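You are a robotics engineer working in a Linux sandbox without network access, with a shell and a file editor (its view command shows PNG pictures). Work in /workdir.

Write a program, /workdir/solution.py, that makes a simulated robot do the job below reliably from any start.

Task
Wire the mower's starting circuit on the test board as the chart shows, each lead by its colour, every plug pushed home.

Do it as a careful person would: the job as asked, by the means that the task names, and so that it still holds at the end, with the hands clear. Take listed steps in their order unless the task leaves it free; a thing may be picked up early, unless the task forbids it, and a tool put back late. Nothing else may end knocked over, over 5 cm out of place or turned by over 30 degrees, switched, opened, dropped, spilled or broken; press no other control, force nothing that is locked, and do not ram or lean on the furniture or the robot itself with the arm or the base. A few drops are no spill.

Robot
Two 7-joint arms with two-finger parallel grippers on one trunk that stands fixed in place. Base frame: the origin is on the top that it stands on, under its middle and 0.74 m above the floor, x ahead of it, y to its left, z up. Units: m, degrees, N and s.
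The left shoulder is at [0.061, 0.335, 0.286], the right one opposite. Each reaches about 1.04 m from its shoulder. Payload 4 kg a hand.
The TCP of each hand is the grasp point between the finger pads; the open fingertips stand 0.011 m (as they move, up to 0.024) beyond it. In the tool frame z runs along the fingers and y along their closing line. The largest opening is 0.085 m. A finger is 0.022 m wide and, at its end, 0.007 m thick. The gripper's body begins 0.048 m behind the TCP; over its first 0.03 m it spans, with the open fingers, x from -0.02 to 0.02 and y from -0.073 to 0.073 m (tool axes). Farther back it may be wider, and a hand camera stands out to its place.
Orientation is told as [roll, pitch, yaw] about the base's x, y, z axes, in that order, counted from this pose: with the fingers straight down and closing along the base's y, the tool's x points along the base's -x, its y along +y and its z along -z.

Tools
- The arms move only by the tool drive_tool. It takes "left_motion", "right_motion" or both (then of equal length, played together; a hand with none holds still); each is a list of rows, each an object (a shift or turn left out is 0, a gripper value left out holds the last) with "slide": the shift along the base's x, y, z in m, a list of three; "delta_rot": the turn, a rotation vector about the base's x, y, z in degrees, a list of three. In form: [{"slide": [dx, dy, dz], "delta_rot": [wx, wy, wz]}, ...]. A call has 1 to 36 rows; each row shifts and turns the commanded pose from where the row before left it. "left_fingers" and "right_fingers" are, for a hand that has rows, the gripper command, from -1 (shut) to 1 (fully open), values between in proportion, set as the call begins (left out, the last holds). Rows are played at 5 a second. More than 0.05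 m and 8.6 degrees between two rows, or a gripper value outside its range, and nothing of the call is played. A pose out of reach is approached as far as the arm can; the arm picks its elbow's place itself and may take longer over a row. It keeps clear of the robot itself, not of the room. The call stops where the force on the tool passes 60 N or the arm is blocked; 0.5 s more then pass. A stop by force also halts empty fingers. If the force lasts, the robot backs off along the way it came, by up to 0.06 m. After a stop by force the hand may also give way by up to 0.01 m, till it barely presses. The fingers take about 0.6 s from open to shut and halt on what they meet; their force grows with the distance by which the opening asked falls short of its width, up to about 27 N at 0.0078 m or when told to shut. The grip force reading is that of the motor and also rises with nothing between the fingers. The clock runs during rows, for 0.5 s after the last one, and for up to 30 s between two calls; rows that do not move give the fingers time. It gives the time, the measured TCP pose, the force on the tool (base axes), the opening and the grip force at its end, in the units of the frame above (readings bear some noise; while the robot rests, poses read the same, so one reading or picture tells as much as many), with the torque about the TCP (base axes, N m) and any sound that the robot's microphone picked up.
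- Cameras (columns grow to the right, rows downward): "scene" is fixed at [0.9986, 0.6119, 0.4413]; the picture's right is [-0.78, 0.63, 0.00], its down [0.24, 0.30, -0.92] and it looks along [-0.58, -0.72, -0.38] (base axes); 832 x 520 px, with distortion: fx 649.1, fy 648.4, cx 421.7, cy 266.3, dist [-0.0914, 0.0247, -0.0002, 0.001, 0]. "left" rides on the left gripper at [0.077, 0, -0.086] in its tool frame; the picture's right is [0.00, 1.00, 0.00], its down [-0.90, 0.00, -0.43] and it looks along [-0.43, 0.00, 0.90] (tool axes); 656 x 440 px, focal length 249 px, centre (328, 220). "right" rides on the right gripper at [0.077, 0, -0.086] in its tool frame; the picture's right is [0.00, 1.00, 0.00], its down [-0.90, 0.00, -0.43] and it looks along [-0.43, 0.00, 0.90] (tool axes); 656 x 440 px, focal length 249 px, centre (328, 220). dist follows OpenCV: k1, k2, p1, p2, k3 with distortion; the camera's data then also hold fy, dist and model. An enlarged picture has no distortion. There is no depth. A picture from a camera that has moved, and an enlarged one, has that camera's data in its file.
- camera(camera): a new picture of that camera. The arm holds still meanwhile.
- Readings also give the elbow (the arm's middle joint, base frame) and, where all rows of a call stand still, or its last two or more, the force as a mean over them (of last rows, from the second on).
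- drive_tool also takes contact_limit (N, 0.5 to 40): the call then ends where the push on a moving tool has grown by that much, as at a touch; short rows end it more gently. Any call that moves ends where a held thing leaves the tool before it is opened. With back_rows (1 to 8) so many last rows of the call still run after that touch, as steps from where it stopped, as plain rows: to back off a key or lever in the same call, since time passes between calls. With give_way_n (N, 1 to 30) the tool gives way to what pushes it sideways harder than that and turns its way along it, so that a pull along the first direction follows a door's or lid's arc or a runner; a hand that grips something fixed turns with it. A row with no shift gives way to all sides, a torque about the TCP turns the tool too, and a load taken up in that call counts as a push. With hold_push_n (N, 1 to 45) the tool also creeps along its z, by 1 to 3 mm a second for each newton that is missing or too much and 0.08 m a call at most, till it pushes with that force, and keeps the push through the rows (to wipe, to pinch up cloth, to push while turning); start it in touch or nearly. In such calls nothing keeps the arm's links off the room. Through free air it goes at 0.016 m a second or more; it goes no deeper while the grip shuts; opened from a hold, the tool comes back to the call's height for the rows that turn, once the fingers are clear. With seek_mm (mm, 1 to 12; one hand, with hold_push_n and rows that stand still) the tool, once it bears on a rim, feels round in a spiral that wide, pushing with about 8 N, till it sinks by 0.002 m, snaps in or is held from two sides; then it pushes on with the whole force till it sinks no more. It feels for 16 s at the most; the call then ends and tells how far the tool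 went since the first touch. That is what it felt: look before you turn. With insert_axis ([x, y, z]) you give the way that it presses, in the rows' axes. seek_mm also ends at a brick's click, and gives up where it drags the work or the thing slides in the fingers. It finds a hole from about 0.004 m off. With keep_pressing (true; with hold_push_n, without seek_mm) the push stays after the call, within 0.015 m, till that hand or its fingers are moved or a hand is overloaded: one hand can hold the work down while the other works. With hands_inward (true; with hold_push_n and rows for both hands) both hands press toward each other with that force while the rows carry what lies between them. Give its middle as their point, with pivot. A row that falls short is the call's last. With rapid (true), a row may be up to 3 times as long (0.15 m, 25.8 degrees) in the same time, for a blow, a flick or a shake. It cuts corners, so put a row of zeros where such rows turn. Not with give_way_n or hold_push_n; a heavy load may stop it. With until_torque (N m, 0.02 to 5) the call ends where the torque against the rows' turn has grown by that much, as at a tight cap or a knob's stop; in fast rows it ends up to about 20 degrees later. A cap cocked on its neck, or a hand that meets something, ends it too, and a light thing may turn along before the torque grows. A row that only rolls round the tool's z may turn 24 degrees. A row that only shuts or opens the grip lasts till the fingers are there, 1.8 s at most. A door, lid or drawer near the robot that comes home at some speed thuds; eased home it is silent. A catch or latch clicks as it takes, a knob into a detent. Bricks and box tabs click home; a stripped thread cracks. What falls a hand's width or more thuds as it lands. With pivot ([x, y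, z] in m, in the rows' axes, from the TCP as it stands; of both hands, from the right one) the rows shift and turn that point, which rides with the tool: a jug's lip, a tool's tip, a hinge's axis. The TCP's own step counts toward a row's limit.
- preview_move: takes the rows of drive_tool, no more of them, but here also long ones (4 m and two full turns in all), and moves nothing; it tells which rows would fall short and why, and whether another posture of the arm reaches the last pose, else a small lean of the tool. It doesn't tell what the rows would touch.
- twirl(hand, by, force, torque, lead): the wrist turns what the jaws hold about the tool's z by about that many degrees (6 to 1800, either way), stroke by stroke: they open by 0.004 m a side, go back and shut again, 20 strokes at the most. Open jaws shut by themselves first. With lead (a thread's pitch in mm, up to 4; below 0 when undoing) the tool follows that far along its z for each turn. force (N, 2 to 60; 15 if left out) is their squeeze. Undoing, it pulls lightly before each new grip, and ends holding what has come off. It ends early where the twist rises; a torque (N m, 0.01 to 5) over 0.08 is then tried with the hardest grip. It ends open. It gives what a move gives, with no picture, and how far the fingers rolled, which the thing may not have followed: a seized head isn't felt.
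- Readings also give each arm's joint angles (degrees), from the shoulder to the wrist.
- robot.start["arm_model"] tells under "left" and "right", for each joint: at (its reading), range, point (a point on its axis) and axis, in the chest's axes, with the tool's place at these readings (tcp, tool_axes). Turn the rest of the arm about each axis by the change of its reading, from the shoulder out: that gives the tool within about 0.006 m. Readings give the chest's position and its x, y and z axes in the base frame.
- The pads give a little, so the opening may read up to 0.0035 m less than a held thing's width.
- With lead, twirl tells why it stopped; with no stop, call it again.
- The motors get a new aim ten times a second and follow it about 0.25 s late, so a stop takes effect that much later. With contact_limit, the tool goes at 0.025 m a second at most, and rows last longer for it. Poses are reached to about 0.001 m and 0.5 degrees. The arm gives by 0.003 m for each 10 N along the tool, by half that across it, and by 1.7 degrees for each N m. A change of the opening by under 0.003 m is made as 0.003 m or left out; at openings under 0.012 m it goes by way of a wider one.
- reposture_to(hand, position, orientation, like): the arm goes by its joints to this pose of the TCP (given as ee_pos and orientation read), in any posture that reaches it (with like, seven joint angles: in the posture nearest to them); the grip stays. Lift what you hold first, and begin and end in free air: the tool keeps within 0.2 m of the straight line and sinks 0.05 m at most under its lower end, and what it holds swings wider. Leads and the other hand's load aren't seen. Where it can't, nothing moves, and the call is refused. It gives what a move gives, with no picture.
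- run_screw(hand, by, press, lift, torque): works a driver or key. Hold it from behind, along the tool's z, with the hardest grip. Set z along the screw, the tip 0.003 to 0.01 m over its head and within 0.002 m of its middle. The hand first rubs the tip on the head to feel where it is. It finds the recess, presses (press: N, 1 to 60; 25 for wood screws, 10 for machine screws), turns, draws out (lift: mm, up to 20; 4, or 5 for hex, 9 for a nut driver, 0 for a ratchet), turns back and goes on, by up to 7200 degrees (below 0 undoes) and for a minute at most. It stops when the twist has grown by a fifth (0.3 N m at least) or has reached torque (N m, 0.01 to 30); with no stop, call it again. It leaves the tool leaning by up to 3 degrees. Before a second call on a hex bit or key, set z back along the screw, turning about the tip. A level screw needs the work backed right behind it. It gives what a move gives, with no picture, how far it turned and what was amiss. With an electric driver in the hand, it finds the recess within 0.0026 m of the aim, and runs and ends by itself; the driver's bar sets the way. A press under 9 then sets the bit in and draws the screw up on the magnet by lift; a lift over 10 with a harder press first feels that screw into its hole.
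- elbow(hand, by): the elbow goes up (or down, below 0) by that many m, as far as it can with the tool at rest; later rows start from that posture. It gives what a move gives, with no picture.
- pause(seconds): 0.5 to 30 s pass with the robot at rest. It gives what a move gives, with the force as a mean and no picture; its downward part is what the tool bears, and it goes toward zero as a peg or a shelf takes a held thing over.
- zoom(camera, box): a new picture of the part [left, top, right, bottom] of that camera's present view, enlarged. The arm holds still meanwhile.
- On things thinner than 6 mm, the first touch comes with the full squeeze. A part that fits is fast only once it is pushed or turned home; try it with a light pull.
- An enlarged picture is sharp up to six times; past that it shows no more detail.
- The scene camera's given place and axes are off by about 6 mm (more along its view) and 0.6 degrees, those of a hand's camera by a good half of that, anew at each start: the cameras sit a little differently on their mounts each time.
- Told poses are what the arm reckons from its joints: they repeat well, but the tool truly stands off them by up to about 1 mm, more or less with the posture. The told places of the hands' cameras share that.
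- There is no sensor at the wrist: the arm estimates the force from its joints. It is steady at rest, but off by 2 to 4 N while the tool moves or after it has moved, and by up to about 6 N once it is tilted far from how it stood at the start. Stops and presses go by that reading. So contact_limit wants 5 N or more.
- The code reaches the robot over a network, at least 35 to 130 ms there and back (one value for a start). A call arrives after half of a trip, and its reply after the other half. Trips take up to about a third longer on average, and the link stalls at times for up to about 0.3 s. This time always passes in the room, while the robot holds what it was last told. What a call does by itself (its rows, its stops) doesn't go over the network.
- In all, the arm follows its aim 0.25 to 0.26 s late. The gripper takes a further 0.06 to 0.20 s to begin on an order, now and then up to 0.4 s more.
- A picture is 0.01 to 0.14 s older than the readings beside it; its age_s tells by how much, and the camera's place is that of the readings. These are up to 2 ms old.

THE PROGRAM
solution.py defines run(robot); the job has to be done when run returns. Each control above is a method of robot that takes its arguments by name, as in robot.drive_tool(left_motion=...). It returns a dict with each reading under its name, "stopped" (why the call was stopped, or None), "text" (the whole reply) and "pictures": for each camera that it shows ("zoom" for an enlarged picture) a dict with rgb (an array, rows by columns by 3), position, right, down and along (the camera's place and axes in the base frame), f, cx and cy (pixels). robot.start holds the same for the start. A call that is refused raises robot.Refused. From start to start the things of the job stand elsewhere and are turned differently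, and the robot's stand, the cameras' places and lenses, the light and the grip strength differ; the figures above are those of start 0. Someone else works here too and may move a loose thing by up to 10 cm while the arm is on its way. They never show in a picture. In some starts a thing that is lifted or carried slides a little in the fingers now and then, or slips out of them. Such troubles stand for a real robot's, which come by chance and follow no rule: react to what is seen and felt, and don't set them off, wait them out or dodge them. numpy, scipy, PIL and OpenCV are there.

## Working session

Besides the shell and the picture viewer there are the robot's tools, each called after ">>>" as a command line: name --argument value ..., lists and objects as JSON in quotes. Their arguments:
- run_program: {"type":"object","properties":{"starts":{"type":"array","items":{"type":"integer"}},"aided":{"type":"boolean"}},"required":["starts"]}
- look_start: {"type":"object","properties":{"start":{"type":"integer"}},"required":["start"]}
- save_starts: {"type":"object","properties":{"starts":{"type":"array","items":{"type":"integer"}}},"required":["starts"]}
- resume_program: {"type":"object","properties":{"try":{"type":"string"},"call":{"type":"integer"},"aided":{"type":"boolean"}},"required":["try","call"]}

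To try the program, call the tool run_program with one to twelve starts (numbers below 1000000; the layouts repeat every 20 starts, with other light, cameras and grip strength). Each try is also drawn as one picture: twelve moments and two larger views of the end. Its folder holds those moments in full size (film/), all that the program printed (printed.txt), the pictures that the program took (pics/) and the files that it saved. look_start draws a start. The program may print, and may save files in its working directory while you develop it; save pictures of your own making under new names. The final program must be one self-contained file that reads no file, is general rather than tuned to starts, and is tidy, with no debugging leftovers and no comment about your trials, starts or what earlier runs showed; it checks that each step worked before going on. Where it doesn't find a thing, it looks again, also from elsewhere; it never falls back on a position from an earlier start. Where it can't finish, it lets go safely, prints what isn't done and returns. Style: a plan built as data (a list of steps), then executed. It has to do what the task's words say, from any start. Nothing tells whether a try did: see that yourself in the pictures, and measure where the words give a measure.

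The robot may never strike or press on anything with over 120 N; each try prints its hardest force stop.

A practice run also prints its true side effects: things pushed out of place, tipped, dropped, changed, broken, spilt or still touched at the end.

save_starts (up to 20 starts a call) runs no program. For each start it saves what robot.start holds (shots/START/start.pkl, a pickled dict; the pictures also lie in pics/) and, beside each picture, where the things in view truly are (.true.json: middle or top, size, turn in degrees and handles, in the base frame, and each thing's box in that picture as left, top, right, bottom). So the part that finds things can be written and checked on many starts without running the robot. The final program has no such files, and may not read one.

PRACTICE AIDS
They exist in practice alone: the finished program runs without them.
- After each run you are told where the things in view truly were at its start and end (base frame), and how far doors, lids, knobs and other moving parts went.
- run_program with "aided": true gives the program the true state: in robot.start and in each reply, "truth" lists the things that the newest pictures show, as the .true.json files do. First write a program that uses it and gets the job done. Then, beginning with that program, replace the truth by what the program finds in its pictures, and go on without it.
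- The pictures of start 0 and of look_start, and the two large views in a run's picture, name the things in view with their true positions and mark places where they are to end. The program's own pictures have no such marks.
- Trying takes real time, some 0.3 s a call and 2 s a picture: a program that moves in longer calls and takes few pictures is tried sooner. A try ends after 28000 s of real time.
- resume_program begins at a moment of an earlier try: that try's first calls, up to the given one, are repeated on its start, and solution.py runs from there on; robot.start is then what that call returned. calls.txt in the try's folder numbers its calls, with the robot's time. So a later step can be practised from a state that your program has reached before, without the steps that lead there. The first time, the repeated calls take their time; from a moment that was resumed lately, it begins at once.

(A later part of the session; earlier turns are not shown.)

```bash
cd /workdir; cat src/c_arm.py src/d_rig.py
```

```text
# ---------------------------------------------------------------------------------------------
# The arms and the room they move in
# ---------------------------------------------------------------------------------------------

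SWIVELS = span(75 * DEG, 15 * DEG)  # the elbow's places round the line from shoulder to wrist
JOINT_WEIGHTS = np.array([1.0, 1.0, 0.7, 1.0, 0.5, 0.7, 0.3])
REST = np.radians([70, 15, 0, 70, 0, 95, 0])  # high up and out to the arm's own side
FINGERTIP, PAD_HALF = np.array([0.0, 0.0, 0.024]), 0.011
DOWNWARD = np.diag([1.0, -1.0, -1.0])  # the tool's axes with the fingers down and the camera toward x


def hand_balls(opening):
    """Balls that fill the hand, as rows of x, y, z and radius in the tool's frame."""
    gap = opening / 2
    paired = [(0.007, gap + 0.004, 0.019, 0.005), (-0.007, gap + 0.004, 0.019, 0.005),
              (0, gap + 0.003, 0.003, 0.012), (0, gap + 0.004, -0.012, 0.013), (0, gap + 0.016, -0.032, 0.019),
              (0, 0.049, -0.058, 0.02), (0, 0.051, -0.08, 0.02), (0, 0.02, -0.07, 0.025), (0, 0.02, -0.095, 0.027),
              (0.057, 0.03, -0.158, 0.026)]
    single = [(-0.043, 0, -0.095, 0.02), (-0.043, 0, -0.115, 0.02), (0.05, 0, -0.11, 0.02), (0.081, 0, -0.102, 0.023),
              (0.057, 0, -0.158, 0.026), (0, 0, -0.125, 0.044), (0, 0, -0.16, 0.048), (0, 0, -0.21, 0.052),
              (0, 0, -0.26, 0.052), (0, 0, -0.31, 0.056)]
    return np.concatenate([paired, np.multiply(paired, [1, -1, 1, 1]), single])


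def carried(position, rotation, points):
    """Points of the tool's frame in the base frame, for one or many poses of the tool."""
    return position[..., None, :] + points @ transposed(rotation)


def crowding(clearance, wanted):
    """The cost of having less clearance than wanted; none at all is ruled out."""
    return np.where(clearance < 0, np.inf, (np.maximum(wanted - clearance, 0) / wanted) ** 2)


def cheapest(costs, count):
    """The indices of the few least costs that are finite."""
    order = np.argsort(costs)[:count]
    return order[np.isfinite(costs[order])]


class Arm:
    """An arm's joints, from the robot's own model."""

    def __init__(self, start, hand):
        model, chest, middle = start["arm_model"][hand], np.array(start["chest axes"]), start["chest position"]
        self.at, self.limits = np.radians(model["at"]), np.radians(model["range"]).T
        self.limits[0, 3] = 12 * DEG  # an arm stretched further can't be steered
        self.pivots, self.axes = model["point"] @ chest + middle, unit(model["axis"] @ chest)
        self.tcp, self.tool = model["tcp"] @ chest + middle, (model["tool_axes"] @ chest).T
        tcp, _, pivots, axes = self.forward(np.zeros(7))
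        self.signs = np.sign(axes.sum(1))
        self.shoulder = np.r_[pivots[0, :2], pivots[1, 2]]
        self.upper, self.fore, self.wrist = np.diff(np.r_[pivots[1::2, 2], tcp[2]])
        self.offsets = np.diff(pivots[[0, 2, 4], 1])
        self.rest = REST * self.signs * [np.sign(self.shoulder[1]), 1, 1, 1, 1, 1, 1]

    def forward(self, joints):
        """The tool's position and rotation and the joints' pivots and axes at these joint angles."""
        rotation, shift, pivots, axes = np.eye(3), np.zeros(joints.shape[:-1] + (3,)), [], []
        for i in range(7):
            pivots.append(rotation @ self.pivots[i] + shift)
            axes.append(rotation @ self.axes[i] + 0 * shift)
            turn = Rotation.from_rotvec(np.reshape(joints[..., i] - self.at[i], (-1, 1)) * self.axes[i])
            rotation = rotation @ turn.as_matrix().reshape(joints.shape[:-1] + (3, 3))
            shift = pivots[-1] - rotation @ self.pivots[i]
        return rotation @ self.tcp + shift, rotation @ self.tool, np.stack(pivots, -2), np.stack(axes, -2)

    def postures(self, position, rotation):
        """For each tool pose, the joint angles, elbow and wrist for every swivel and both flips of the wrist."""
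        aim = way = (position - self.wrist * rotation[..., 2] - self.shoulder)[..., None, :]
        for _ in range(3):
            reach = np.linalg.norm(way, axis=-1, keepdims=True)
            along = way / reach
            above = unit(UP - along * along[..., 2:])
            outward = np.cos(SWIVELS)[:, None] * above + np.sin(SWIVELS)[:, None] * np.cross(along, above)
            cosine = np.clip((self.upper ** 2 + reach ** 2 - self.fore ** 2) / (2 * self.upper * reach), -1, 1)
            upper = cosine * along + np.sqrt(1 - cosine ** 2) * outward
            side = np.where((upper * aim)[..., :2].sum(-1) < 0, -1, 1)
            angles = [bearing(upper * side[..., None]), side * np.arccos(np.clip(upper[..., 2], -1, 1))]
            first = spin(2, angles[0]) @ spin(1, angles[1])
            fore = turned(transposed(first), unit(way - self.upper * upper))
            angles += [bearing(fore), np.arccos(fore[..., 2])]
            second = first @ spin(2, angles[2]) @ spin(1, angles[3])
            way = aim - self.offsets[0] * first[..., 1] - self.offsets[1] * second[..., 1]
        rest = transposed(second) @ (rotation * [-1, -1, 1])[..., None, :, :]
        angles += [bearing(rest[..., 2]), np.arccos(np.clip(rest[..., 2, 2], -1, 1)),
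                   np.arctan2(rest[..., 2, 1], -rest[..., 2, 0])]
        joints = np.stack(angles, -1)
        flipped = wrap(joints * [1, 1, 1, 1, 1, -1, 1] + [0, 0, 0, 0, np.pi, 0, np.pi])
        joints = np.concatenate([joints, flipped], -2) * self.signs
        return joints, self.shoulder + self.upper * upper, self.shoulder + aim

    def strain(self, joints):
        """The cost of joint angles near their limits."""
        margin = np.minimum(joints - self.limits[0], self.limits[1] - joints)
        return crowding(margin - 3 * DEG, 15 * DEG).sum(-1)

    def capsules(self, joints):
        """The arm above its shoulder as capsules: one end, the other, radius."""
        tcp, _, pivots, _ = self.forward(joints)
        return [(pivots[1], pivots[3], 0.06), (pivots[3], pivots[5], 0.06), (pivots[5], tcp, 0.1)]


class Room:
    """What the arms have to keep clear of."""

    def __init__(self, arms):
        self.board = self.chart = None
        self.plugged = set()  # the sockets that hold a plug
        self.posts = [(arm.shoulder * [1, 1, 0], arm.shoulder, 0.05) for arm in arms.values()]
        self.posts += [(np.zeros(3), np.array([-0.2, 0, 1.0]), 0.035), (np.zeros(3), np.array([0.04, 0, 0.08]), 0.05)]
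        self.arms = {hand: arm.capsules(arm.rest) for hand, arm in arms.items()}

    def socket(self, name):
        return placed(self.board, SOCKETS[name])

    def tall_things(self, points, hand, own_base=True):
        """The distance from the robot's other parts, from the chart and from the unseen room behind the robot."""
        posts = [post for name, post in zip(HANDS + (None, None), self.posts) if own_base or name != hand]
        posts += self.arms[other(hand)]
        distance = np.min([segment_distance(points, a, b) - radius for a, b, radius in posts], 0)
        distance = np.minimum(distance, box_distance(points, (-9, -9, -9), (-0.07, 9, 0.27)))
        if self.chart is not None:
            local = relative(self.chart, points)
            top = CHART_HEIGHT * np.sin(CHART_SLOPE)
            body = box_distance(local, (-CHART_DEPTH, -CHART_HALF_WIDTH, -9), (0, CHART_HALF_WIDTH, top))
            face = local[..., 0] * np.sin(CHART_SLOPE) + local[..., 2] * np.cos(CHART_SLOPE)
            distance = np.minimum(distance, np.maximum(body, face) - 0.005)
        return distance

    def in_sight(self, view, hand, points):
        """Which of the points the picture shows with neither the board, the chart nor the robot before them."""
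        seen = view.shows(points)
        shown = points[seen]
        sights = shown + np.array([0, 0.04, 0.1, 0.2, 0.35, 0.5, 0.65])[:, None, None] * (view.eye - shown)
        seen[seen] = ~hidden_by_board(self.board, view.eye, shown) & (self.tall_things(sights, hand) > 0).all(0)
        return seen

    def low_things(self, points):
        """The distance from the board and the plugs in it, with the rise of their cords."""
        distance = np.full(points.shape[:-1], 0.05)
        if self.board is not None:
            local = relative(self.board, points)
            near = (np.abs(local) < [0.2, 0.3, 0.26]).all(-1)
            local = local[near]
            distances = [box_distance(local, low, high) for low, high, _ in BOARD_BOXES]
            for name in self.plugged:
                foot = np.array(SOCKETS[name])
                distances.append(segment_distance(local, foot, foot + UP * 0.055) - 0.007)
            distance[near] = np.minimum(np.min(distances, 0), 0.05)
        return distance

    def hand_cost(self, hand, position, rotation, balls, wanted=0.015):
        """The cost of the hand's nearness to things, at each of the tool's poses."""
        centres, radii = carried(position, rotation, balls[:, :3]), balls[:, 3]
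        low = np.minimum(self.low_things(centres), np.where(radii > 0.015, centres[..., 2], 1)) - radii
        low = np.where(low + radii < 0.05, low, 1)
        tall = self.tall_things(centres, hand) - radii
        return crowding(low.min(-1), wanted) + crowding(tall.min(-1), 0.04)

    def link_cost(self, hand, shoulder, elbow, wrist):
        """The cost of the upper arm's and the forearm's nearness to things."""
        points = [shoulder + t * (elbow - shoulder) for t in (0.6, 1.0)]
        points += [elbow + t * (wrist - elbow) for t in (0.25, 0.5, 0.75)]
        points = np.stack(points, -2)
        clearance = np.minimum(self.tall_things(points, hand, own_base=False), points[..., 2] - 0.15)
        return crowding(clearance.min(-1) - 0.055, 0.05)


def other(hand):
    return HANDS[1 - HANDS.index(hand)]


# ---------------------------------------------------------------------------------------------
# Moving and looking
# ---------------------------------------------------------------------------------------------

class Rig:
    """The robot, with what it last told and what is known of its cameras and its room."""

    def __init__(self, robot):
        self.robot, self.told = robot, dict(robot.start)
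        self.arms = {hand: Arm(robot.start, hand) for hand in HANDS}
        self.room = Room(self.arms)
        self.mounts = {hand: np.zeros(6) for hand in HANDS}
        self.random = np.random.default_rng(0)
        self.sounds = Counter()  # what the microphone has picked up: plugs snap home and pop out
        self.lenses = {}  # each hand's camera, placed in the tool's frame
        for hand in HANDS:
            picture, (position, rotation) = robot.start["pictures"][hand], self.pose(hand)
            self.lenses[hand] = {**picture, "position": (picture["position"] - position) @ rotation,
                                 **{name: picture[name] @ rotation for name in ("right", "down", "along")}}

    def call(self, name, **arguments):
        try:
            reply = getattr(self.robot, name)(**arguments)
        except self.robot.Refused as refusal:
            raise Trouble(f"{name} was refused: {refusal}") from refusal
        self.told.update(reply)
        self.sounds.update(sound for sound in ("snap", "pop") if sound in str(reply.get("heard")))
        return reply

    def pose(self, hand):
        turn = Rotation.from_euler("xyz", self.told[f"{hand}_orientation"], degrees=True)
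        return np.array(self.told[f"{hand}_ee_pos"]), turn.as_matrix() * [-1, 1, -1]

    def joints(self, hand):
        return np.radians(self.told[f"{hand}_joint angles"])

    def opening(self, hand):
        return self.told[f"{hand}_opening"]

    def force(self, hand):
        return np.array(self.told[f"{hand}_ft_force"])

    # ---- straight moves ----

    def drive(self, hand, poses, step=0.02, opening=None, **options):
        """Moves the tool straight through these poses, by at most step a row."""
        (position, rotation), rows = self.pose(hand), []
        for goal, aim in poses:
            shift, turn = goal - position, Rotation.from_matrix(aim @ rotation.T).as_rotvec(degrees=True)
            count = int(max(np.linalg.norm(shift) / step, np.linalg.norm(turn) / 7)) + 1
            rows += [{"slide": (shift / count).tolist(), "delta_rot": (turn / count).tolist()}] * count
            position, rotation = goal, aim
        if opening is not None:
            options[f"{hand}_fingers"] = opening / 0.0425 - 1
        for first in range(0, len(rows), 36):
            reply = self.call("drive_tool", **{f"{hand}_motion": rows[first:first + 36]}, **options)
            if reply["stopped"]:
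                break
        return reply

    def settle(self, hand, pose):
        """Brings the tool to this pose from above, and makes good what it then misses by."""
        position, rotation = pose
        self.drive(hand, [(position + 0.002 * UP, rotation), pose], step=0.004)
        for _ in range(2):
            if np.linalg.norm(self.pose(hand)[0] - position) > 0.0006:
                self.drive(hand, [pose])
        note("   settle mm", 1000 * (self.pose(hand)[0] - position))

    def shift(self, hand, by, **options):
        position, rotation = self.pose(hand)
        return self.drive(hand, [(position + by, rotation)], **options)

    def nudge(self, hand, by):
        """Shifts the tool's aim, which may lie inside what it presses on, and waits for the force to settle."""
        count = int(np.linalg.norm(by) / 0.0015) + 1
        self.call("drive_tool", **{f"{hand}_motion": [{"slide": (by / count).tolist()}] * min(count, 33) + [{}] * 3})

    def set_fingers(self, hand, opening):
        return self.call("drive_tool", **{f"{hand}_motion": [{}] * 3, f"{hand}_fingers": opening / 0.0425 - 1})

    # ---- moves by the joints ----

    def hop(self, hand, joints):
        """A short move by the joints."""
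        position, rotation, _, _ = self.arms[hand].forward(joints)
        orientation = Rotation.from_matrix(rotation * [-1, 1, -1]).as_euler("xyz", degrees=True)
        reply = self.call("reposture_to", hand=hand, position=position.tolist(), orientation=orientation.tolist(),
                          like=np.degrees(joints).tolist())
        if reply["stopped"] or np.linalg.norm(self.pose(hand)[0] - position) > 0.01:
            raise Trouble(f"the {hand} arm didn't get there ({reply['stopped']})")

    def travel(self, hand, goal):
        """Takes the empty hand to these joint angles by a way that keeps high and clear of things."""
        arm, start, room = self.arms[hand], self.joints(hand), copy.copy(self.room)
        if np.abs(goal - start).max() < DEG:
            return
        room.arms = {name: self.arms[name].capsules(self.joints(name)) for name in HANDS}
        balls, times = hand_balls(self.opening(hand)), np.linspace(0, 1, 51)
        straight, bulge = start + times[:, None] * (goal - start), np.interp(times, [0, 0.12, 0.88, 1], [0, 1, 1, 0])

        def costs(detours):
            ways = straight + bulge[:, None] * detours[:, None]
            position, rotation, pivots, _ = arm.forward(ways)
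            lowest = (carried(position, rotation, balls[:, :3])[..., 2] - balls[:, 3]).min(-1)
            cost = room.hand_cost(hand, position, rotation, balls, 0.03) + 0.2 * arm.strain(ways)
            cost += room.link_cost(hand, arm.shoulder, pivots[..., 3, :], pivots[..., 5, :])
            cost += (np.maximum(0.2 - lowest, 0) / 0.12) ** 2
            cost = np.where(np.cumprod(np.isinf(cost), 1), 3, np.minimum(cost, 1e4))  # a tight start may be left
            return cost.mean(1) + 0.3 * np.linalg.norm(detours, axis=1) + 0.1 * detours.any(1)

        detours = self.random.normal(size=(90, 7)) * self.random.uniform(0, 0.6, (90, 1))
        detours[:5] = np.outer([0, 0.1, 0.2, 0.35, 0.5], [0, -1, 0, 0, 0, 0.5, 0])
        for spread in (0.15, 0.06, 0):
            cost = costs(detours)
            best = detours[np.argsort(cost)[:4]]
            detours = np.r_[best, np.repeat(best, 10, 0) + self.random.normal(size=(40, 7)) * spread]
        if cost.min() > 100:
            raise Trouble(f"no clear way for the {hand} arm")
        way = straight + bulge[:, None] * best[0]
        corners = way[[0, 6, 44, 50]] if best[0].any() else way[[0, 50]]
        for a, b in zip(corners, corners[1:]):
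            count = int(np.max(np.abs(b - a) * [1, 1, 1, 1, 0.8, 0.8, 0.4]) / (40 * DEG)) + 1
            for joints in np.linspace(a, b, count + 1)[1:]:
                self.hop(hand, joints)

    def park(self, hand):
        if np.abs(self.joints(hand) - self.arms[hand].rest).max() > 10 * DEG:
            self.travel(hand, self.arms[hand].rest)

    def go(self, hand, goal):
        """Brings this hand to the joint angles, with the other one out of its way."""
        self.park(other(hand))
        self.travel(hand, goal)

    def rate(self, hand, position, rotation, cost, start=None, effort=0.0):
        """For ways of the tool (poses along the second axis) with costs so far: their costs with the
        arm's share, and the joint angles along each. effort weighs the move from start to the first pose."""
        arm, chosen = self.arms[hand], np.isfinite(cost)
        cost, result = cost.copy(), np.zeros(position.shape[:2] + (7,))
        if not chosen.any():
            return cost, result
        joints, elbow, wrist = arm.postures(position[chosen], rotation[chosen])
        toll = arm.strain(joints) + np.tile(self.room.link_cost(hand, arm.shoulder, elbow, wrist) + 0.3 * SWIVELS ** 2, 2)
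        toll /= np.sqrt(position.shape[1])
        total, links = toll[:, 0], []
        if start is not None:
            total = total + effort * np.linalg.norm((joints[:, 0] - start) * JOINT_WEIGHTS, axis=-1)
        for k in range(1, position.shape[1]):
            change = joints[:, k, :, None] - joints[:, k - 1, None]
            steps = total[:, None] + 0.5 * ((change * JOINT_WEIGHTS) ** 2).sum(-1)
            steps[np.abs(change).max(-1) > 70 * DEG] = np.inf
            links.append(steps.argmin(-1))
            total = steps.min(-1) + toll[:, k]
        rows, picks = np.arange(len(total)), [total.argmin(1)]
        for link in links[::-1]:
            picks.insert(0, link[rows, picks[0]])
        cost[chosen] += total.min(1)
        result[chosen] = joints[rows[:, None], np.arange(len(picks)), np.array(picks).T]
        return cost, result

    # ---- pictures ----

    def lens_shows(self, hand, points):
        """Which of the points the hand's camera would show now."""
        (position, rotation), lens = self.pose(hand), View(self.lenses[hand], self.mounts[hand])
        lens.cover_with(hand_balls(self.opening(hand)))
        return lens.shows((points - position) @ rotation)

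    def picture(self, hand, points=None, margin=0.0):
        """A picture from the hand's camera; with points, one enlarged on them and a margin in metres."""
        if points is None:
            picture = self.call("camera", camera=hand)["pictures"][hand]
        else:
            position, rotation = self.pose(hand)
            lens, local = View(self.lenses[hand], self.mounts[hand]), (np.atleast_2d(points) - position) @ rotation
            pixels = np.clip(lens.project(local), 0, lens.size)
            margin = margin * lens.focal[0] / np.linalg.norm(local.mean(0) - lens.eye)
            size = lens.size * np.clip(((np.ptp(pixels, axis=0) + 2 * margin) / lens.size).max(), 1 / 6, 1)
            corner = np.clip((pixels.min(0) + pixels.max(0) - size) / 2, 0, lens.size - size)
            picture = self.call("zoom", camera=hand, box=np.r_[corner, corner + size].tolist())["pictures"]["zoom"]
        (position, rotation), lens = self.pose(hand), self.lenses[hand]  # the camera is placed as the tool is told
        picture = {**picture, "position": position + rotation @ lens["position"],
                   **{name: rotation @ lens[name] for name in ("right", "down", "along")}}
        view, balls = View(picture, self.mounts[hand]), hand_balls(self.opening(hand))
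        balls[:, :3] = carried(position, rotation, balls[:, :3])
        links = self.room.posts + [link for name in HANDS for link in self.arms[name].capsules(self.joints(name))[:2]]
        view.cover_with(np.concatenate([balls] + [np.linspace([*a, r], [*b, r], 16) for a, b, r in links]))
        return view

    def look_at(self, points, distance, hands=HANDS, toward=UP, unlike=()):
        """Puts a hand's camera where it sees the points from about that far and from that side, turned
        well away from the rotations in unlike. Tells which hand."""
        slants = np.r_[[[0, 0]], grid(np.radians([15, 30, 45]), np.arange(8) * 45 * DEG)]
        slant, side, roll = np.c_[np.repeat(slants, 12, 0), np.tile(np.arange(12) * 30 * DEG, len(slants))].T
        facing = spin(2, bearing(toward)) @ spin(1, np.arccos(toward[2])) @ spin(2, side) @ spin(1, slant)
        rotation = facing @ spin(2, roll - side) @ spin(1, -10 * DEG) @ DOWNWARD  # the fingers hide the picture's foot
        eyes = points.mean(0) + distance * facing[..., 2]
        base = 2.5 * slant ** 2
        if self.room.board is not None:
            base += 4 * np.array([hidden_by_board(self.room.board, eye, points).mean() for eye in eyes])
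        for earlier in unlike:
            base += 3 * np.maximum(1.5 - Rotation.from_matrix(rotation @ earlier.T).magnitude(), 0)
        sights, options = points + np.linspace(0.15, 0.9, 8)[:, None, None, None] * (eyes[:, None] - points), []
        for hand in hands:
            lens, balls = View(self.lenses[hand], self.mounts[hand]), hand_balls(self.opening(hand))
            position = eyes - turned(rotation, lens.eye)
            pixels = lens.project((points - position[:, None]) @ rotation)
            cost = base + 4 * np.mean(~lens.inside(pixels, 8) | (pixels[..., 1] > 0.54 * lens.size[1]), 1)
            hidden = (self.room.tall_things(sights, hand) < 0.012).any(0)
            cost += 5 * hidden.mean(1)
            cost += self.room.hand_cost(hand, position, rotation, balls, 0.04)
            cost += (np.maximum(0.2 - position[:, 2], 0) / 0.05) ** 2
            cost, joints = self.rate(hand, position[:, None], rotation[:, None], cost, self.joints(hand), 0.25)
            for i in cheapest(cost, 60):
                own = [segment_distance(sights[:, i], a, b) < r + 0.012 for a, b, r in self.arms[hand].capsules(joints[i, 0])[:2]]
                options.append((cost[i] + 5 * np.mean(np.any(own, (0, 1)) & ~hidden[i]), hand, joints[i, 0]))
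        if not options:
            raise Trouble("no arm can look there")
        _, hand, joints = min(options, key=lambda option: option[0])
        self.go(hand, joints)
        return hand
```

```bash
cd /workdir; cat src/e_plan.py
```

```text
# ---------------------------------------------------------------------------------------------
# Planning how to handle a plug. A state is eight numbers: the held plug's middle, its yaw, its
# pitch (pin down) and the grip: the hand's lean over the cord; its roll, which is 0 with the camera
# toward the pin and pi with the camera toward the cord; and how far it is set back from the pin.
# A way is a row of states.
# ---------------------------------------------------------------------------------------------

UPRIGHT_GRIPS = np.r_[grid([41, 48], [0], [0]), grid([15, 23, 30, 37], [180], [0]),  # these reach a socket
                      [(15, 180, 7), (23, 180, 4.5), (30, 180, 3.5)]] * [DEG, DEG, 0.001]
LYING_GRIPS = np.r_[UPRIGHT_GRIPS, DEG * grid([-25, 0, 25], [0], [0]), DEG * grid([-40, -20, 0], [180], [0])]
PRESSING_GRIPS = DEG * np.r_[grid([20, 30, 45, 60], [180], [0]), grid([45, 60], [0], [0])]
PROUD = 0.007  # how high a plug stands in its socket before it is pushed home
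HOVER = 0.012  # the pin's height over a socket while the camera lines it up
GRIPPED = 3  # a move's first states lead up to the plug; at this one it is gripped, at the next one lifted
Move = namedtuple("Move", "cost hand states joints")
NO_MOVE = Move(np.inf, None, None, None)


def plug_frames(states):
    return spin(2, states[..., 3]) @ spin(1, states[..., 4])


def tool_poses(states):
    """The tool's positions and rotations. The pads' lowest corners reach just past the plug's axis."""
    frame, lean = plug_frames(states), states[..., 5]
    rotation = frame @ spin(1, -lean) @ DOWNWARD @ spin(2, states[..., 6])
    ahead = np.sign(lean) * (0.009 - PAD_HALF * np.cos(lean)) - states[..., 7]
    height = PAD_HALF * np.abs(np.sin(lean)) + 0.001 - PLUG_RADIUS
    tip = states[..., :3] + ahead[..., None] * frame[..., 0] + height[..., None] * frame[..., 2]
    return tip - rotation @ FINGERTIP, rotation


def state_of(plug):
    return np.r_[plug.middle, bearing(plug.axis), -np.arcsin(plug.axis[2]), 0, 0, 0]


def upright(hole):
    return np.r_[hole + UP * PLUG_FACE, 0, np.pi / 2, 0, 0, 0]


def stands_up(state):
    return state[4] > 60 * DEG


def moved(states, by):
    return states + np.concatenate([by, np.zeros(np.shape(by)[:-1] + (5,))], -1)


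def raised(states, height):
    return moved(states, height * UP)


def tail(states):
    """Where the cord can begin to bend."""
    return states[..., :3] - 0.05 * plug_frames(states)[..., 0]


def carry(starts, ends, hanging):
    """Ways from each start to each end, turning either way where the turn is wide. They pass at several heights;
    with hanging, so high that the lead hangs free and then comes to lie behind the plug.
    Gives the ways and, for each, which start and end it joins."""
    rises = [0.0] if hanging else [0.01, 0.05, 0.1]
    pairs = grid(np.arange(len(starts)), np.arange(len(ends)), np.arange(len(rises)), [0, 1])
    first, last = starts[pairs[:, 0]], ends[pairs[:, 1]].copy()
    turn = wrap(last[:, 3] - first[:, 3])
    turn -= 2 * np.pi * np.sign(turn) * pairs[:, 3]
    last[:, 3] = first[:, 3] + turn
    t = np.linspace(0, 1, 10 if hanging else 8)
    ways = first[:, None] + t[:, None] * (last - first)[:, None]
    if hanging:
        share = np.array([0, 0, 0, 0.1, 0.5, 0.9, 1, 1, 1, 1])
        behind = np.array([0, 0, 0, 0, 0.07, 0.14, 0.14, 0.1, 0.04, 0])[:, None] * heading(last[:, None, 3])[..., :2]
        ways[:, 1:-1, 2] = [0.2, 0.32, 0.44, 0.48, 0.44, 0.32, 0.22, 0.12]
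    else:
        share, behind = np.clip(1.3 * t - 0.15, 0, 1), 0
        level = np.maximum(first[:, 2], last[:, 2]) + np.take(rises, pairs[:, 2])
        ways[:, 1:-1, 2] = level[:, None]
        ways[:, 1, 2] = np.minimum(level, first[:, 2] + 0.09)
    ways[..., :2] = first[:, None, :2] + share[:, None] * (last - first)[:, None, :2] - behind
    kept = (pairs[:, 3] == 0) | ((np.abs(turn) > np.pi) & (np.abs(turn) < 240 * DEG))
    return ways[kept], pairs[kept, 0], pairs[kept, 1]


def best_move(moves):
    return min([NO_MOVE, *moves], key=lambda move: move.cost)


class Planner:
    """Plans the moves of one plug of a lead, given the state of its other plug, if that is known.
    whim is how much chance has a say, so that a move that failed isn't simply made again."""

    def __init__(self, rig, table, colour, length, partner, whim):
        self.rig, self.room, self.table, self.colour = rig, rig.room, table, colour
        self.length, self.partner, self.whim = length, partner, whim
        self.anchored = partner is not None and stands_up(partner)

    def chance(self, count):
        return self.rig.random.uniform(0, self.whim, count)

    def shortfall(self, states):
        """By how much the cord is too short to reach to these states without pulling."""
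        if self.partner is None:
            return np.full(states.shape[:-1], -1.0)
        return np.linalg.norm(tail(states) - tail(self.partner), axis=-1) + 0.11 - self.length

    def trailing(self, state):
        """Where a plug that lies in this state may be expected once its partner is in its socket."""
        away = (state - self.partner)[:3] * [1, 1, 0]
        reach = np.sqrt((self.length - 0.085) ** 2 - (self.partner[2] + 0.04) ** 2) - 0.03
        middle = self.partner[:2] + unit(away)[:2] * min(np.linalg.norm(away), reach)
        return np.r_[middle, PLUG_RADIUS, bearing(2 * unit(away) + heading(state[3])), 0, 0, 0, 0]

    def rate(self, hand, ways, cost=0.0, start=None):
        """The ways' costs with the hand's, the arm's and the cord's share, and the joint angles along them."""
        shortfall = self.shortfall(ways).max(1)
        cost = cost + (2 * crowding(0.02 - shortfall, 0.05) if self.anchored else 8 * np.maximum(shortfall, 0))
        position, rotation = tool_poses(ways)
        feasible = np.isfinite(cost)
        nearness = self.room.hand_cost(hand, position[feasible], rotation[feasible], hand_balls(OPEN))
        cost[feasible] += nearness.max(1) + nearness.mean(1)
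        return self.rig.rate(hand, position, rotation, cost, start, 0.03)

    def approach(self, states):
        """Ways up to a plug: to one that stands, along the fingers; to one that lies, by two places that give
        the camera a clear sight of it, then over it and down."""
        if stands_up(states[0]):
            back = np.array([0.06, 0.055, 0.03, 0])[:, None] * tool_poses(states)[1][:, None, :, 2]
            return moved(states[:, None], np.outer([0.06, 0.01, 0, 0], UP) - back)
        aside = heading(states[:, 3] + np.pi / 2)
        aside *= 0.035 * np.sign((aside[:, :2] * (states[:, :2] - self.room.board[:2])).sum(1))[:, None]
        over = moved(states, 0.065 * UP - 0.0175 * (1 + np.cos(states[:, 6:7])) * heading(states[:, 3]))
        return np.stack([moved(over, aside), over, raised(states, 0.04), states], 1)

    def carry_cost(self, ways):
        """The cost of twisting the cord and of passing close over the board."""
        inner = ways[:, 1:-1]
        ends = inner[..., None, :3] + np.outer([0, PLUG_TIP], [1, 0, 0]) @ transposed(plug_frames(inner))
        clearance = self.room.low_things(ends).min((1, 2)) - PLUG_RADIUS
        return 0.15 * (ways[:, -1, 3] - ways[:, 0, 3]) ** 2 + 2 * crowding(clearance - 0.005, 0.03)

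    def grips(self, hand, state, grips, count, seating=False):
        """The best few states of the hand at the plug in this state, their own costs and their whole costs.
        With seating, the hand brings the plug there; else it comes to take it."""
        turns = np.arange(24) * 15 * DEG if stands_up(state) else span(14 * DEG, 7 * DEG)
        turn = np.tile(turns, len(grips))
        states = np.c_[state[:5] + np.outer(turn, np.eye(5)[3]), np.repeat(grips, len(turns), 0)]
        costs = self.chance(len(states)) + 0.6 * (states[:, 7] > 0)
        if not stands_up(state):
            costs += 8 * turn ** 2 + 0.3 * np.abs(states[:, 5])
        elif self.partner is not None:  # the cord should leave away from the hand
            costs += 0.8 * np.maximum(np.cos(turn - bearing(self.partner[:3] - state[:3])) + 0.2, 0) ** 2
        ways = np.stack([raised(states, 0.05), states], 1) if seating else self.approach(states)
        totals = self.rate(hand, ways, costs)[0]
        best = cheapest(totals, count)
        return states[best], costs[best], totals[best]

    def seats(self, hand, socket, grip, count):
        return self.grips(hand, raised(upright(self.room.socket(socket)), PROUD), [grip], count, seating=True)

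    def best_way(self, hand, starts, ends, drop, cost=0.0, hanging=False):
        """The best move that takes the plug at one of the starts and brings it down by drop to one of the ends."""
        (starts, start_costs), (ends, end_costs) = starts[:2], ends[:2]
        if not len(starts) or not len(ends):
            return NO_MOVE
        ways, first, last = carry(raised(starts, 0.04), raised(ends, drop), hanging)
        costs = cost + start_costs[first] + end_costs[last] + self.carry_cost(ways)
        ways = np.concatenate([self.approach(starts[first]), ways, raised(ways[:, -1:], -drop)], 1)
        costs, joints = self.rate(hand, ways, costs, self.rig.joints(hand))
        return Move(costs.min(), hand, ways[costs.argmin()], joints[costs.argmin()])

    def to_socket(self, state, socket):
        """The best move of the plug from this state straight into the socket."""
        moves, drop = [], PLUG_TIP - PLUG_FACE - PROUD + HOVER + 0.015
        for hand in HANDS:
            for grip in UPRIGHT_GRIPS:
                starts = self.grips(hand, state, [grip], 2)
                if len(starts[0]):
                    cost = 3 * (grip[0] - 30 * DEG) ** 2  # a level hand pushes poorly
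                    moves.append(self.best_way(hand, starts, self.seats(hand, socket, grip, 10), drop, cost))
        return best_move(moves)

    def to_standing(self, socket):
        """The best move of an empty hand up to the plug in this socket, for pushing it."""
        moves = []
        for hand in HANDS:
            states, costs, _ = self.grips(hand, raised(upright(self.room.socket(socket)), 2 * PROUD), PRESSING_GRIPS, 20)
            if len(states):
                ways = self.approach(states)
                costs, joints = self.rate(hand, ways, costs + 2 * (states[:, 5] - 55 * DEG) ** 2, self.rig.joints(hand))
                moves.append(Move(costs.min(), hand, ways[costs.argmin()], joints[costs.argmin()]))
        return best_move(moves)

    def ease(self, state, socket):
        """A quick guess at the cost of the best move from this state straight into the socket."""
        costs = [np.inf]
        for hand in HANDS:
            for grip in UPRIGHT_GRIPS:
                start, end = self.grips(hand, state, [grip], 1)[2], self.seats(hand, socket, grip, 1)[2]
                costs += list(start + end) if len(start) and len(end) else []
        return min(costs)

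    def onward(self, spots, socket):
        """For each spot, the cost of going on from there into the socket, also if the plug turns a little."""
        costs = np.full(len(spots), np.inf)
        for hand in HANDS:
            for grip in UPRIGHT_GRIPS:
                seat = self.seats(hand, socket, grip, 1)[2]
                if len(seat):
                    gripped = np.c_[spots[:, :5], np.tile(grip, (len(spots), 1))][:, None]
                    gripped = gripped + np.outer([-12 * DEG, 0, 12 * DEG], np.eye(8)[3])
                    costs = np.minimum(costs, self.rate(hand, gripped)[0] + seat)
        return costs

    def bare_spots(self, yaws):
        """States of the plug on bare table, with these yaws."""
        places = placed(self.room.board, grid(span(0.2, 0.02), span(0.6, 0.02), [PLUG_RADIUS]))
        places = places[self.table.free_round(places, self.colour) > 0.02]
        return np.c_[np.repeat(places, len(yaws), 0), np.tile(grid(yaws, [0], [0], [0], [0]), (len(places), 1))]

    def room_along(self, spots, distances):
        """How far the table is bare round the plug's line, at these distances ahead of it."""
        points = spots[:, None, :3] + np.array(distances)[:, None] * heading(spots[:, 3:4])
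        return self.table.free_round(points, self.colour).min(1)

    def to_spot(self, state, socket):
        """The best move of the plug to a spot, with its cord at ease, from where it can go into the socket."""
        spots = self.bare_spots(span(45 * DEG, 15 * DEG))
        costs = 2 * spots[:, 3] ** 2 + 2 * np.linalg.norm(spots[:, :3] - state[:3], axis=1)
        spots[:, 3] += bearing(spots[:, :3] - (state if self.partner is None else self.partner)[:3])
        costs += 2 * crowding(self.room_along(spots, [-0.04, -0.015, 0.015]) - 0.012, 0.035)
        shortfall = self.shortfall(spots)
        costs += 10 * np.abs(shortfall + 0.02) + (crowding(0.005 - shortfall, 0.01) if self.anchored else 0)
        best = cheapest(costs, 1000)
        return self.lay(state, spots[best], costs[best] + self.onward(spots[best], socket))

    def lay_out(self, state, sockets):
        """The best move that lifts the whole lead by this plug and lays it out on bare table."""
        spots = self.bare_spots(np.arange(24) * 15 * DEG)
        costs = 6 * crowding(self.room_along(spots, np.linspace(-0.24, 0.03, 10)) - 0.01, 0.07)
        best = cheapest(costs, 1500)
        spots, costs, onward = spots[best], costs[best], 8
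        far_ends = spots[:, :3] - 0.18 * heading(spots[:, 3])
        for socket in sockets:
            distance = np.linalg.norm(far_ends - self.room.socket(socket), axis=1)
            onward = np.minimum(onward, 0.5 * self.onward(spots, socket) + 20 * np.maximum(distance - 0.22, 0))
        return self.lay(state, spots, costs + onward, hanging=True)

    def lay(self, state, spots, costs, hanging=False):
        """The best move of the plug from this state to one of the spots, which have these costs."""
        best, left, moves = [], costs + self.chance(len(costs)), []
        while len(best) < 40 and np.isfinite(left).any():  # the cheapest spots that differ from one another
            best.append(left.argmin())
            change = spots - spots[best[-1]]
            left[(np.linalg.norm(change[:, :2], axis=1) < 0.03) & (np.abs(wrap(change[:, 3])) < 25 * DEG)] = np.inf
        for hand in HANDS if best else ():
            starts = self.grips(hand, state, UPRIGHT_GRIPS if stands_up(state) else LYING_GRIPS, 8)
            for start, cost in zip(*starts[:2]):
                ends = np.c_[spots[best, :5], np.tile(start[5:], (len(best), 1))]
                few = cheapest(self.rate(hand, ends[:, None], costs[best])[0], 8)
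                moves.append(self.best_way(hand, (start[None], cost[None]), (ends[few], costs[best][few]), 0.04, 0, hanging))
        return best_move(moves)
```

```bash
cd /workdir; cat src/e_touch.py
```

```text
# ---------------------------------------------------------------------------------------------
# Handling a plug
# ---------------------------------------------------------------------------------------------

# Where the pin is tried, from where the hole is thought to be: away from the hand, and aside.
PECKS = 0.001 * np.array([(0, 0), (0, 0), (1.6, 0), (-1.6, 0), (0, 1.5), (0, -1.5), (3.2, 0), (-3.2, 0),
                          (1.8, 1.7), (-1.8, -1.7), (1.8, -1.7), (-1.8, 1.7), (4.8, 0), (-4.8, 0)])
# The pin's round that pushes a cord off a socket: away from the hand, and aside.
SWEEP = np.array([(0, 0), (14, 0), (7, 10), (-10, 10), (-22, 0), (-10, -10), (7, -10), (14, 0)]) * 0.001
SHOULDER = PLUG_FACE + 0.013  # how high a plug's shoulder stands over its socket when it is home


class Grasp:
    """One hand's work on one plug, along a planned move."""

    def __init__(self, rig, move, colour):
        self.rig, self.room, self.move, self.hand, self.colour = rig, rig.room, move, move.hand, colour
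        self.held = None  # the plug in the tool's frame
        self.trail = []  # the joint angles by which it has been carried
        self.near = False  # whether the fingers may be round a plug

    def plug(self):
        position, rotation = self.rig.pose(self.hand)
        return Plug(self.held.score, position + rotation @ self.held.middle, rotation @ self.held.axis)

    def picture(self, plug, margin):
        return self.rig.picture(self.hand, plug_ends(plug), margin)

    def is_clear(self, pose):
        return np.isfinite(self.room.hand_cost(self.hand, *pose, hand_balls(OPEN)))

    # ---- taking it ----

    def reach(self):
        """Brings the open fingers round the plug, and gives the plug."""
        rig, states = self.rig, self.move.states
        rig.go(self.hand, self.move.joints[0])
        plug = Plug(0, states[GRIPPED, :3], plug_frames(states[GRIPPED])[:, 0])
        if stands_up(states[GRIPPED]):
            self.near = True
            rig.drive(self.hand, [tool_poses(state) for state in states[1:GRIPPED]])
            if rig.drive(self.hand, [tool_poses(states[GRIPPED])], step=0.003, contact_limit=12)["stopped"]:
                raise Trouble("something is in the way to its plug")
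            return plug
        plug, self.near = self.look_closely(plug), True
        return plug if self.descend(self.state_at(plug)) < 0.0025 else self.plough(plug)

    def look_closely(self, expected):
        """Measures the lying plug from two places close by."""
        views = [self.picture(expected, 0.025)]
        self.rig.drive(self.hand, [tool_poses(self.move.states[1])])
        views.append(self.picture(expected, 0.025))
        spotted = [plug for view in views for plug in spot_near(view, self.colour, self.room.board, expected.middle, 0.012, 1)
                   if plug.axis @ expected.axis > 0.85 and plug.score > 0.56]
        plugs = [fit_plug(views, self.colour, plug, spin(2, bearing(plug.axis)), (0.004, 0.0015, 0.003, 0.1, 0.12))
                 for plug in spotted + [expected]]
        plug = max(plugs, key=lambda plug: plug.score - 8 * np.linalg.norm(plug.middle - expected.middle))
        note("close", [round(float(p.score), 2) for p in spotted], round(plug.score, 2), 1000 * (plug.middle - expected.middle))
        if plug.score < (0.22 if spotted else 0.5):
            raise Stuck("its plug isn't where it was seen")
        dev_compare(self, "lying", plug)
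        if abs(state_of(plug)[4] - self.move.states[GRIPPED, 4]) > 7 * DEG:
            raise Askew(plug)
        return plug

    def state_at(self, plug):
        """The planned grip, fitted to the plug as it was measured."""
        planned, state = self.move.states[GRIPPED], state_of(plug)
        yaw = state[3] + np.clip(wrap(planned[3] - state[3]), -14 * DEG, 14 * DEG)
        return np.r_[state[:2], max(state[2], PLUG_RADIUS), yaw, state[4], planned[5:]]

    def descend(self, state):
        """Lowers the hand into this state, and tells how high above it the fingers were stopped."""
        self.rig.drive(self.hand, [tool_poses(raised(state, height)) for height in (0.025, 0.016)])
        self.rig.drive(self.hand, [tool_poses(state)], step=0.0015, contact_limit=7)
        gap = (self.rig.pose(self.hand)[0] - tool_poses(state)[0])[2]
        note("   gap mm", 1000 * gap)
        return gap

    def plough(self, plug):
        """Where something lies close beside the plug: sets the fingers down further along and pushes it aside."""
        rig, hand, state = self.rig, self.hand, self.state_at(plug)
        for along in (0.028, 0.05, -0.04):
            landing = moved(state, along * heading(state[3]))
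            if self.is_clear(tool_poses(landing)):
                rig.shift(hand, 0.015 * UP)
                if self.descend(landing) < 0.0025:
                    rig.drive(hand, [tool_poses(raised(state, 0.001))], step=0.002, contact_limit=10)
                    plug = fit_plug([self.picture(plug, 0.015)], self.colour, plug, plug_frames(state), (0.005, 0.002, 0.001, 0.1, 0.03))
                    dev_compare(self, "ploughed", plug)
                    rig.drive(hand, [tool_poses(self.state_at(plug))], step=0.002, contact_limit=7)
                    return plug
        rig.shift(hand, 0.015 * UP)
        if self.descend(state) > 0.005:
            raise Stuck("there is no room for the fingers beside its plug")
        return plug

    def take(self):
        """Goes to the plug, grips it and lifts it."""
        self.lift(self.reach())
        self.trail = [self.rig.joints(self.hand)]

    def lift(self, plug):
        """Shuts the fingers on this plug and raises it, out of its socket if it stands in one."""
        rig, hand, pops = self.rig, self.hand, self.rig.sounds["pop"]
        rig.set_fingers(hand, 0.0)
        if rig.opening(hand) > 0.0135:  # a cord lies alongside: grip above it
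            rig.set_fingers(hand, OPEN)
            rig.shift(hand, 0.0035 * UP)
            rig.set_fingers(hand, 0.0)
        if abs(rig.opening(hand) - 0.0118) > 0.0017:
            raise Stuck(f"the fingers shut to {rig.opening(hand):.4f} m, which isn't a plug alone")
        position, rotation = rig.pose(hand)
        in_plane = np.array([1, 0, 1])
        self.held = Plug(plug.score, (plug.middle - position) @ rotation * in_plane, unit(plug.axis @ rotation * in_plane))
        rig.shift(hand, UP * 0.04, step=0.005)
        if stands_up(state_of(plug)):
            rig.sounds["pop"] = pops
        self.measure()

    def check_hold(self):
        if self.rig.opening(self.hand) < 0.009:
            self.held = None
            raise Trouble("its plug slipped out of the fingers")

    def measure(self):
        """Makes sure of the plug in the fingers and measures how it sits there. Tells whether it showed clearly."""
        self.check_hold()
        (position, rotation), plug = self.rig.pose(self.hand), self.plug()
        view = self.picture(plug, 0.01)
        dev_compare(self, "prior", plug)
        plug = fit_held(view, self.colour, plug, rotation[:, 1])
        dev_compare(self, "held", plug)
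        if plug.score > 0.87:
            self.held = Plug(plug.score, (plug.middle - position) @ rotation, plug.axis @ rotation)
        return plug.score > 0.87

    # ---- carrying it ----

    def carry(self):
        """Carries the plug along the move, short of its last state."""
        for joints in self.move.joints[GRIPPED + 2:-1]:
            self.rig.hop(self.hand, joints)
            self.trail.append(joints)
            self.check_hold()

    def pose_for(self, middle, axis):
        """The tool's pose, turned least from its present one, that puts the held plug there."""
        rotation = self.rig.pose(self.hand)[1]
        rotation = Rotation.align_vectors(axis, rotation @ self.held.axis)[0].as_matrix() @ rotation
        return middle - rotation @ self.held.middle, rotation

    def lower(self, state):
        """Lowers the plug, from just above, into this state or till it touches."""
        position, rotation = tool_poses(state)
        self.rig.drive(self.hand, [(position + 0.015 * UP, rotation)])
        self.rig.drive(self.hand, [(position + 0.001 * UP, rotation)], step=0.0015, contact_limit=7)
        self.held = None

    def put_back(self):
        """Takes the plug back the way it came; where that fails, sets it down where it is."""
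        try:
            self.rig.shift(self.hand, 0.02 * UP)
            for joints in self.trail[::-1]:
                self.rig.hop(self.hand, joints)
            self.lower(self.move.states[GRIPPED])
        except Trouble:
            self.rig.shift(self.hand, -UP * (self.plug().middle[2] - PLUG_RADIUS), step=0.005, contact_limit=7)

    def let_go(self):
        """Puts back what the hand still holds, opens the fingers and draws them back."""
        rig, hand = self.rig, self.hand
        if self.held is not None:
            self.put_back()
        if self.near:
            self.held, self.near = None, False
            rig.set_fingers(hand, OPEN)
            position, rotation = rig.pose(hand)
            poses = [(position - back * rotation[:, 2] + 0.01 * UP, rotation) for back in (0.03, 0.05, 0.07)]
            poses = poses[:1] + [pose for pose in poses[1:] if self.is_clear(pose)]
            rig.drive(hand, poses + [(poses[-1][0] + 0.05 * UP, rotation)], step=0.008)

    # ---- plugging it in ----

    def depth(self, hole):
        return (hole - plug_ends(self.plug())[1])[2]

    def level_axes(self):
        """The level directions away from the hand and aside."""
        rotation = self.rig.pose(self.hand)[1]
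        return np.array([unit(rotation[:, 2] * [1, 1, 0]), rotation[:, 1]])

    def sight_hole(self, socket):
        """Holds the plug upright over the socket, measures it and gives where the camera shows the hole."""
        hole = self.room.socket(socket)
        self.rig.drive(self.hand, [self.pose_for(hole + UP * (PLUG_TIP + HOVER), -UP)])
        self.measure()
        seen, score = find_socket(self.rig.picture(self.hand, hole, 0.015), hole)
        note("socket", round(score, 2), 1000 * (seen - hole))
        return seen if score > 0.3 else hole

    def sweep(self, hole):
        """Pushes aside, with the pin, a cord that may lie on the socket."""
        rig, hand = self.rig, self.hand
        position, rotation = self.pose_for(hole + UP * (PLUG_TIP + 0.0015), -UP)
        places = position + SWEEP @ self.level_axes()
        rig.drive(hand, [(places[0], rotation)], step=0.002, contact_limit=6)
        rig.drive(hand, [(place, rotation) for place in places if self.is_clear((place, rotation))], step=0.004, contact_limit=8)
        rig.shift(hand, HOVER * UP)

    def is_in(self, hole):
        """Whether the pin is in the hole: the arm tells so, and the plug hasn't merely given way in the fingers."""
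        if self.depth(hole) < 0.0055:
            return False
        held, clear = self.held, self.measure()
        note("   in?", clear, 1000 * self.depth(hole), np.degrees(np.arccos(-self.plug().axis[2])))
        if self.depth(hole) < 0.003 or -self.plug().axis[2] < np.cos(9 * DEG):
            return False
        self.held = held
        return True

    def press(self, force, travel):
        """Presses down with this force, giving way to side loads, till a plug snaps home or the hand has sunk by
        travel or sinks no more; then eases off. Tells whether it snapped."""
        rig, hand = self.rig, self.hand
        start, rest, snaps = rig.pose(hand)[0], rig.force(hand), rig.sounds["snap"]
        aim, sunk = start.copy(), []
        for _ in range(8):
            load, position = rig.force(hand) - rest, rig.pose(hand)[0]
            sunk.append(start[2] - position[2])
            note("      load", load, 1000 * (position - start), rig.opening(hand))
            stalled = len(sunk) > 3 and sunk[-1] - sunk[-3] < 0.0004 and load[2] > 0.8 * force
            if rig.sounds["snap"] > snaps or sunk[-1] > travel or stalled:
                break
            give = np.clip((position[2] - aim[2] + 0.003) / (max(load[2], 0) + 3), 0.0003, 0.001)
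            step = np.r_[0.0003 * np.clip(load[:2], -8, 8), -np.clip(give * (force - load[2]), 0, min(0.009, travel + 0.004))]
            rig.nudge(hand, step)
            aim += step
        rig.nudge(hand, rig.pose(hand)[0] - aim)
        note("   pressed", force, "snap" if rig.sounds["snap"] > snaps else "-", rig.force(hand) - rest)
        return rig.sounds["snap"] > snaps

    def enter(self, socket, sweep):
        """Lines the plug up over the socket and feels for the hole till the pin is in. Gives where the hole is."""
        rig, hand, hole = self.rig, self.hand, self.sight_hole(socket)
        for count, offset in enumerate(PECKS @ self.level_axes()):
            if count == (0 if sweep else 6):
                self.sweep(hole)
                hole = self.sight_hole(socket)
            rig.settle(hand, self.pose_for(hole + offset + UP * (PLUG_TIP + 0.003), -UP))
            rig.shift(hand, -UP * 0.012, step=0.0008, contact_limit=7)
            note("peck", 1000 * offset, "depth", 1000 * self.depth(hole))
            if 0 < self.depth(hole) < 0.006:
                self.press(10, 0.007 - self.depth(hole))
            if self.is_in(hole):
                return np.r_[(self.plug().middle + hole)[:2] / 2, self.room.socket(socket)[2]]
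            self.check_hold()
            rig.shift(hand, UP * (0.005 + max(self.depth(hole), 0)), step=0.004)
            self.measure()
        raise Trouble(f"the hole of {socket} wasn't found")

    def push_in(self, hole):
        """Pushes the held plug on, if there is room for the hand, and leaves it to its socket. Tells whether it snapped."""
        (position, rotation), left = self.rig.pose(self.hand), PLUG_TIP - PLUG_FACE - self.depth(hole)
        self.held = None
        room = self.room.hand_cost(self.hand, position - left * UP, rotation, hand_balls(2 * PLUG_RADIUS))
        return bool(np.isfinite(room)) and self.press(22, left + 0.002)

    def pinch(self, place):
        """Shuts the fingers with their lowest corners just past this place, and gives the width between them."""
        rig, hand, rotation = self.rig, self.hand, self.rig.pose(self.hand)[1]
        corner = FINGERTIP - [PAD_HALF * np.sign(rotation[2, 0]), 0, 0]
        rig.set_fingers(hand, OPEN)
        rig.settle(hand, (place + 0.0025 * self.level_axes()[0] - rotation @ corner, rotation))
        rig.set_fingers(hand, 0.0)
        note("   pinch", rig.opening(hand))
        return rig.opening(hand)

    def gauge(self, hole):
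        """Feels, just over where its shoulder should be, how a plug stands in the hole: "home", "proud" or "gone"."""
        width = self.pinch(hole + UP * (SHOULDER + 0.002))
        return "gone" if width < 0.003 else "home" if width < 0.0095 else "proud"

    def push_home(self, hole):
        """Pushes the plug that stands in the hole by its neck, and tells how it then stands."""
        for force in (32, 42):
            snapped = self.pinch(hole + UP * (SHOULDER + 0.006)) > 0.004 and self.press(force, 0.009)
            outcome = self.gauge(hole)
            if snapped or outcome != "proud":
                break
        return outcome

    def pull_out(self, hole, pose):
        """Grips the plug in the hole again, with the tool in this pose, and lifts it out."""
        self.rig.set_fingers(self.hand, OPEN)
        self.rig.drive(self.hand, [pose], step=0.002, contact_limit=8)
        self.lift(Plug(0, hole + UP * (PLUG_FACE + 0.004), -UP))
```

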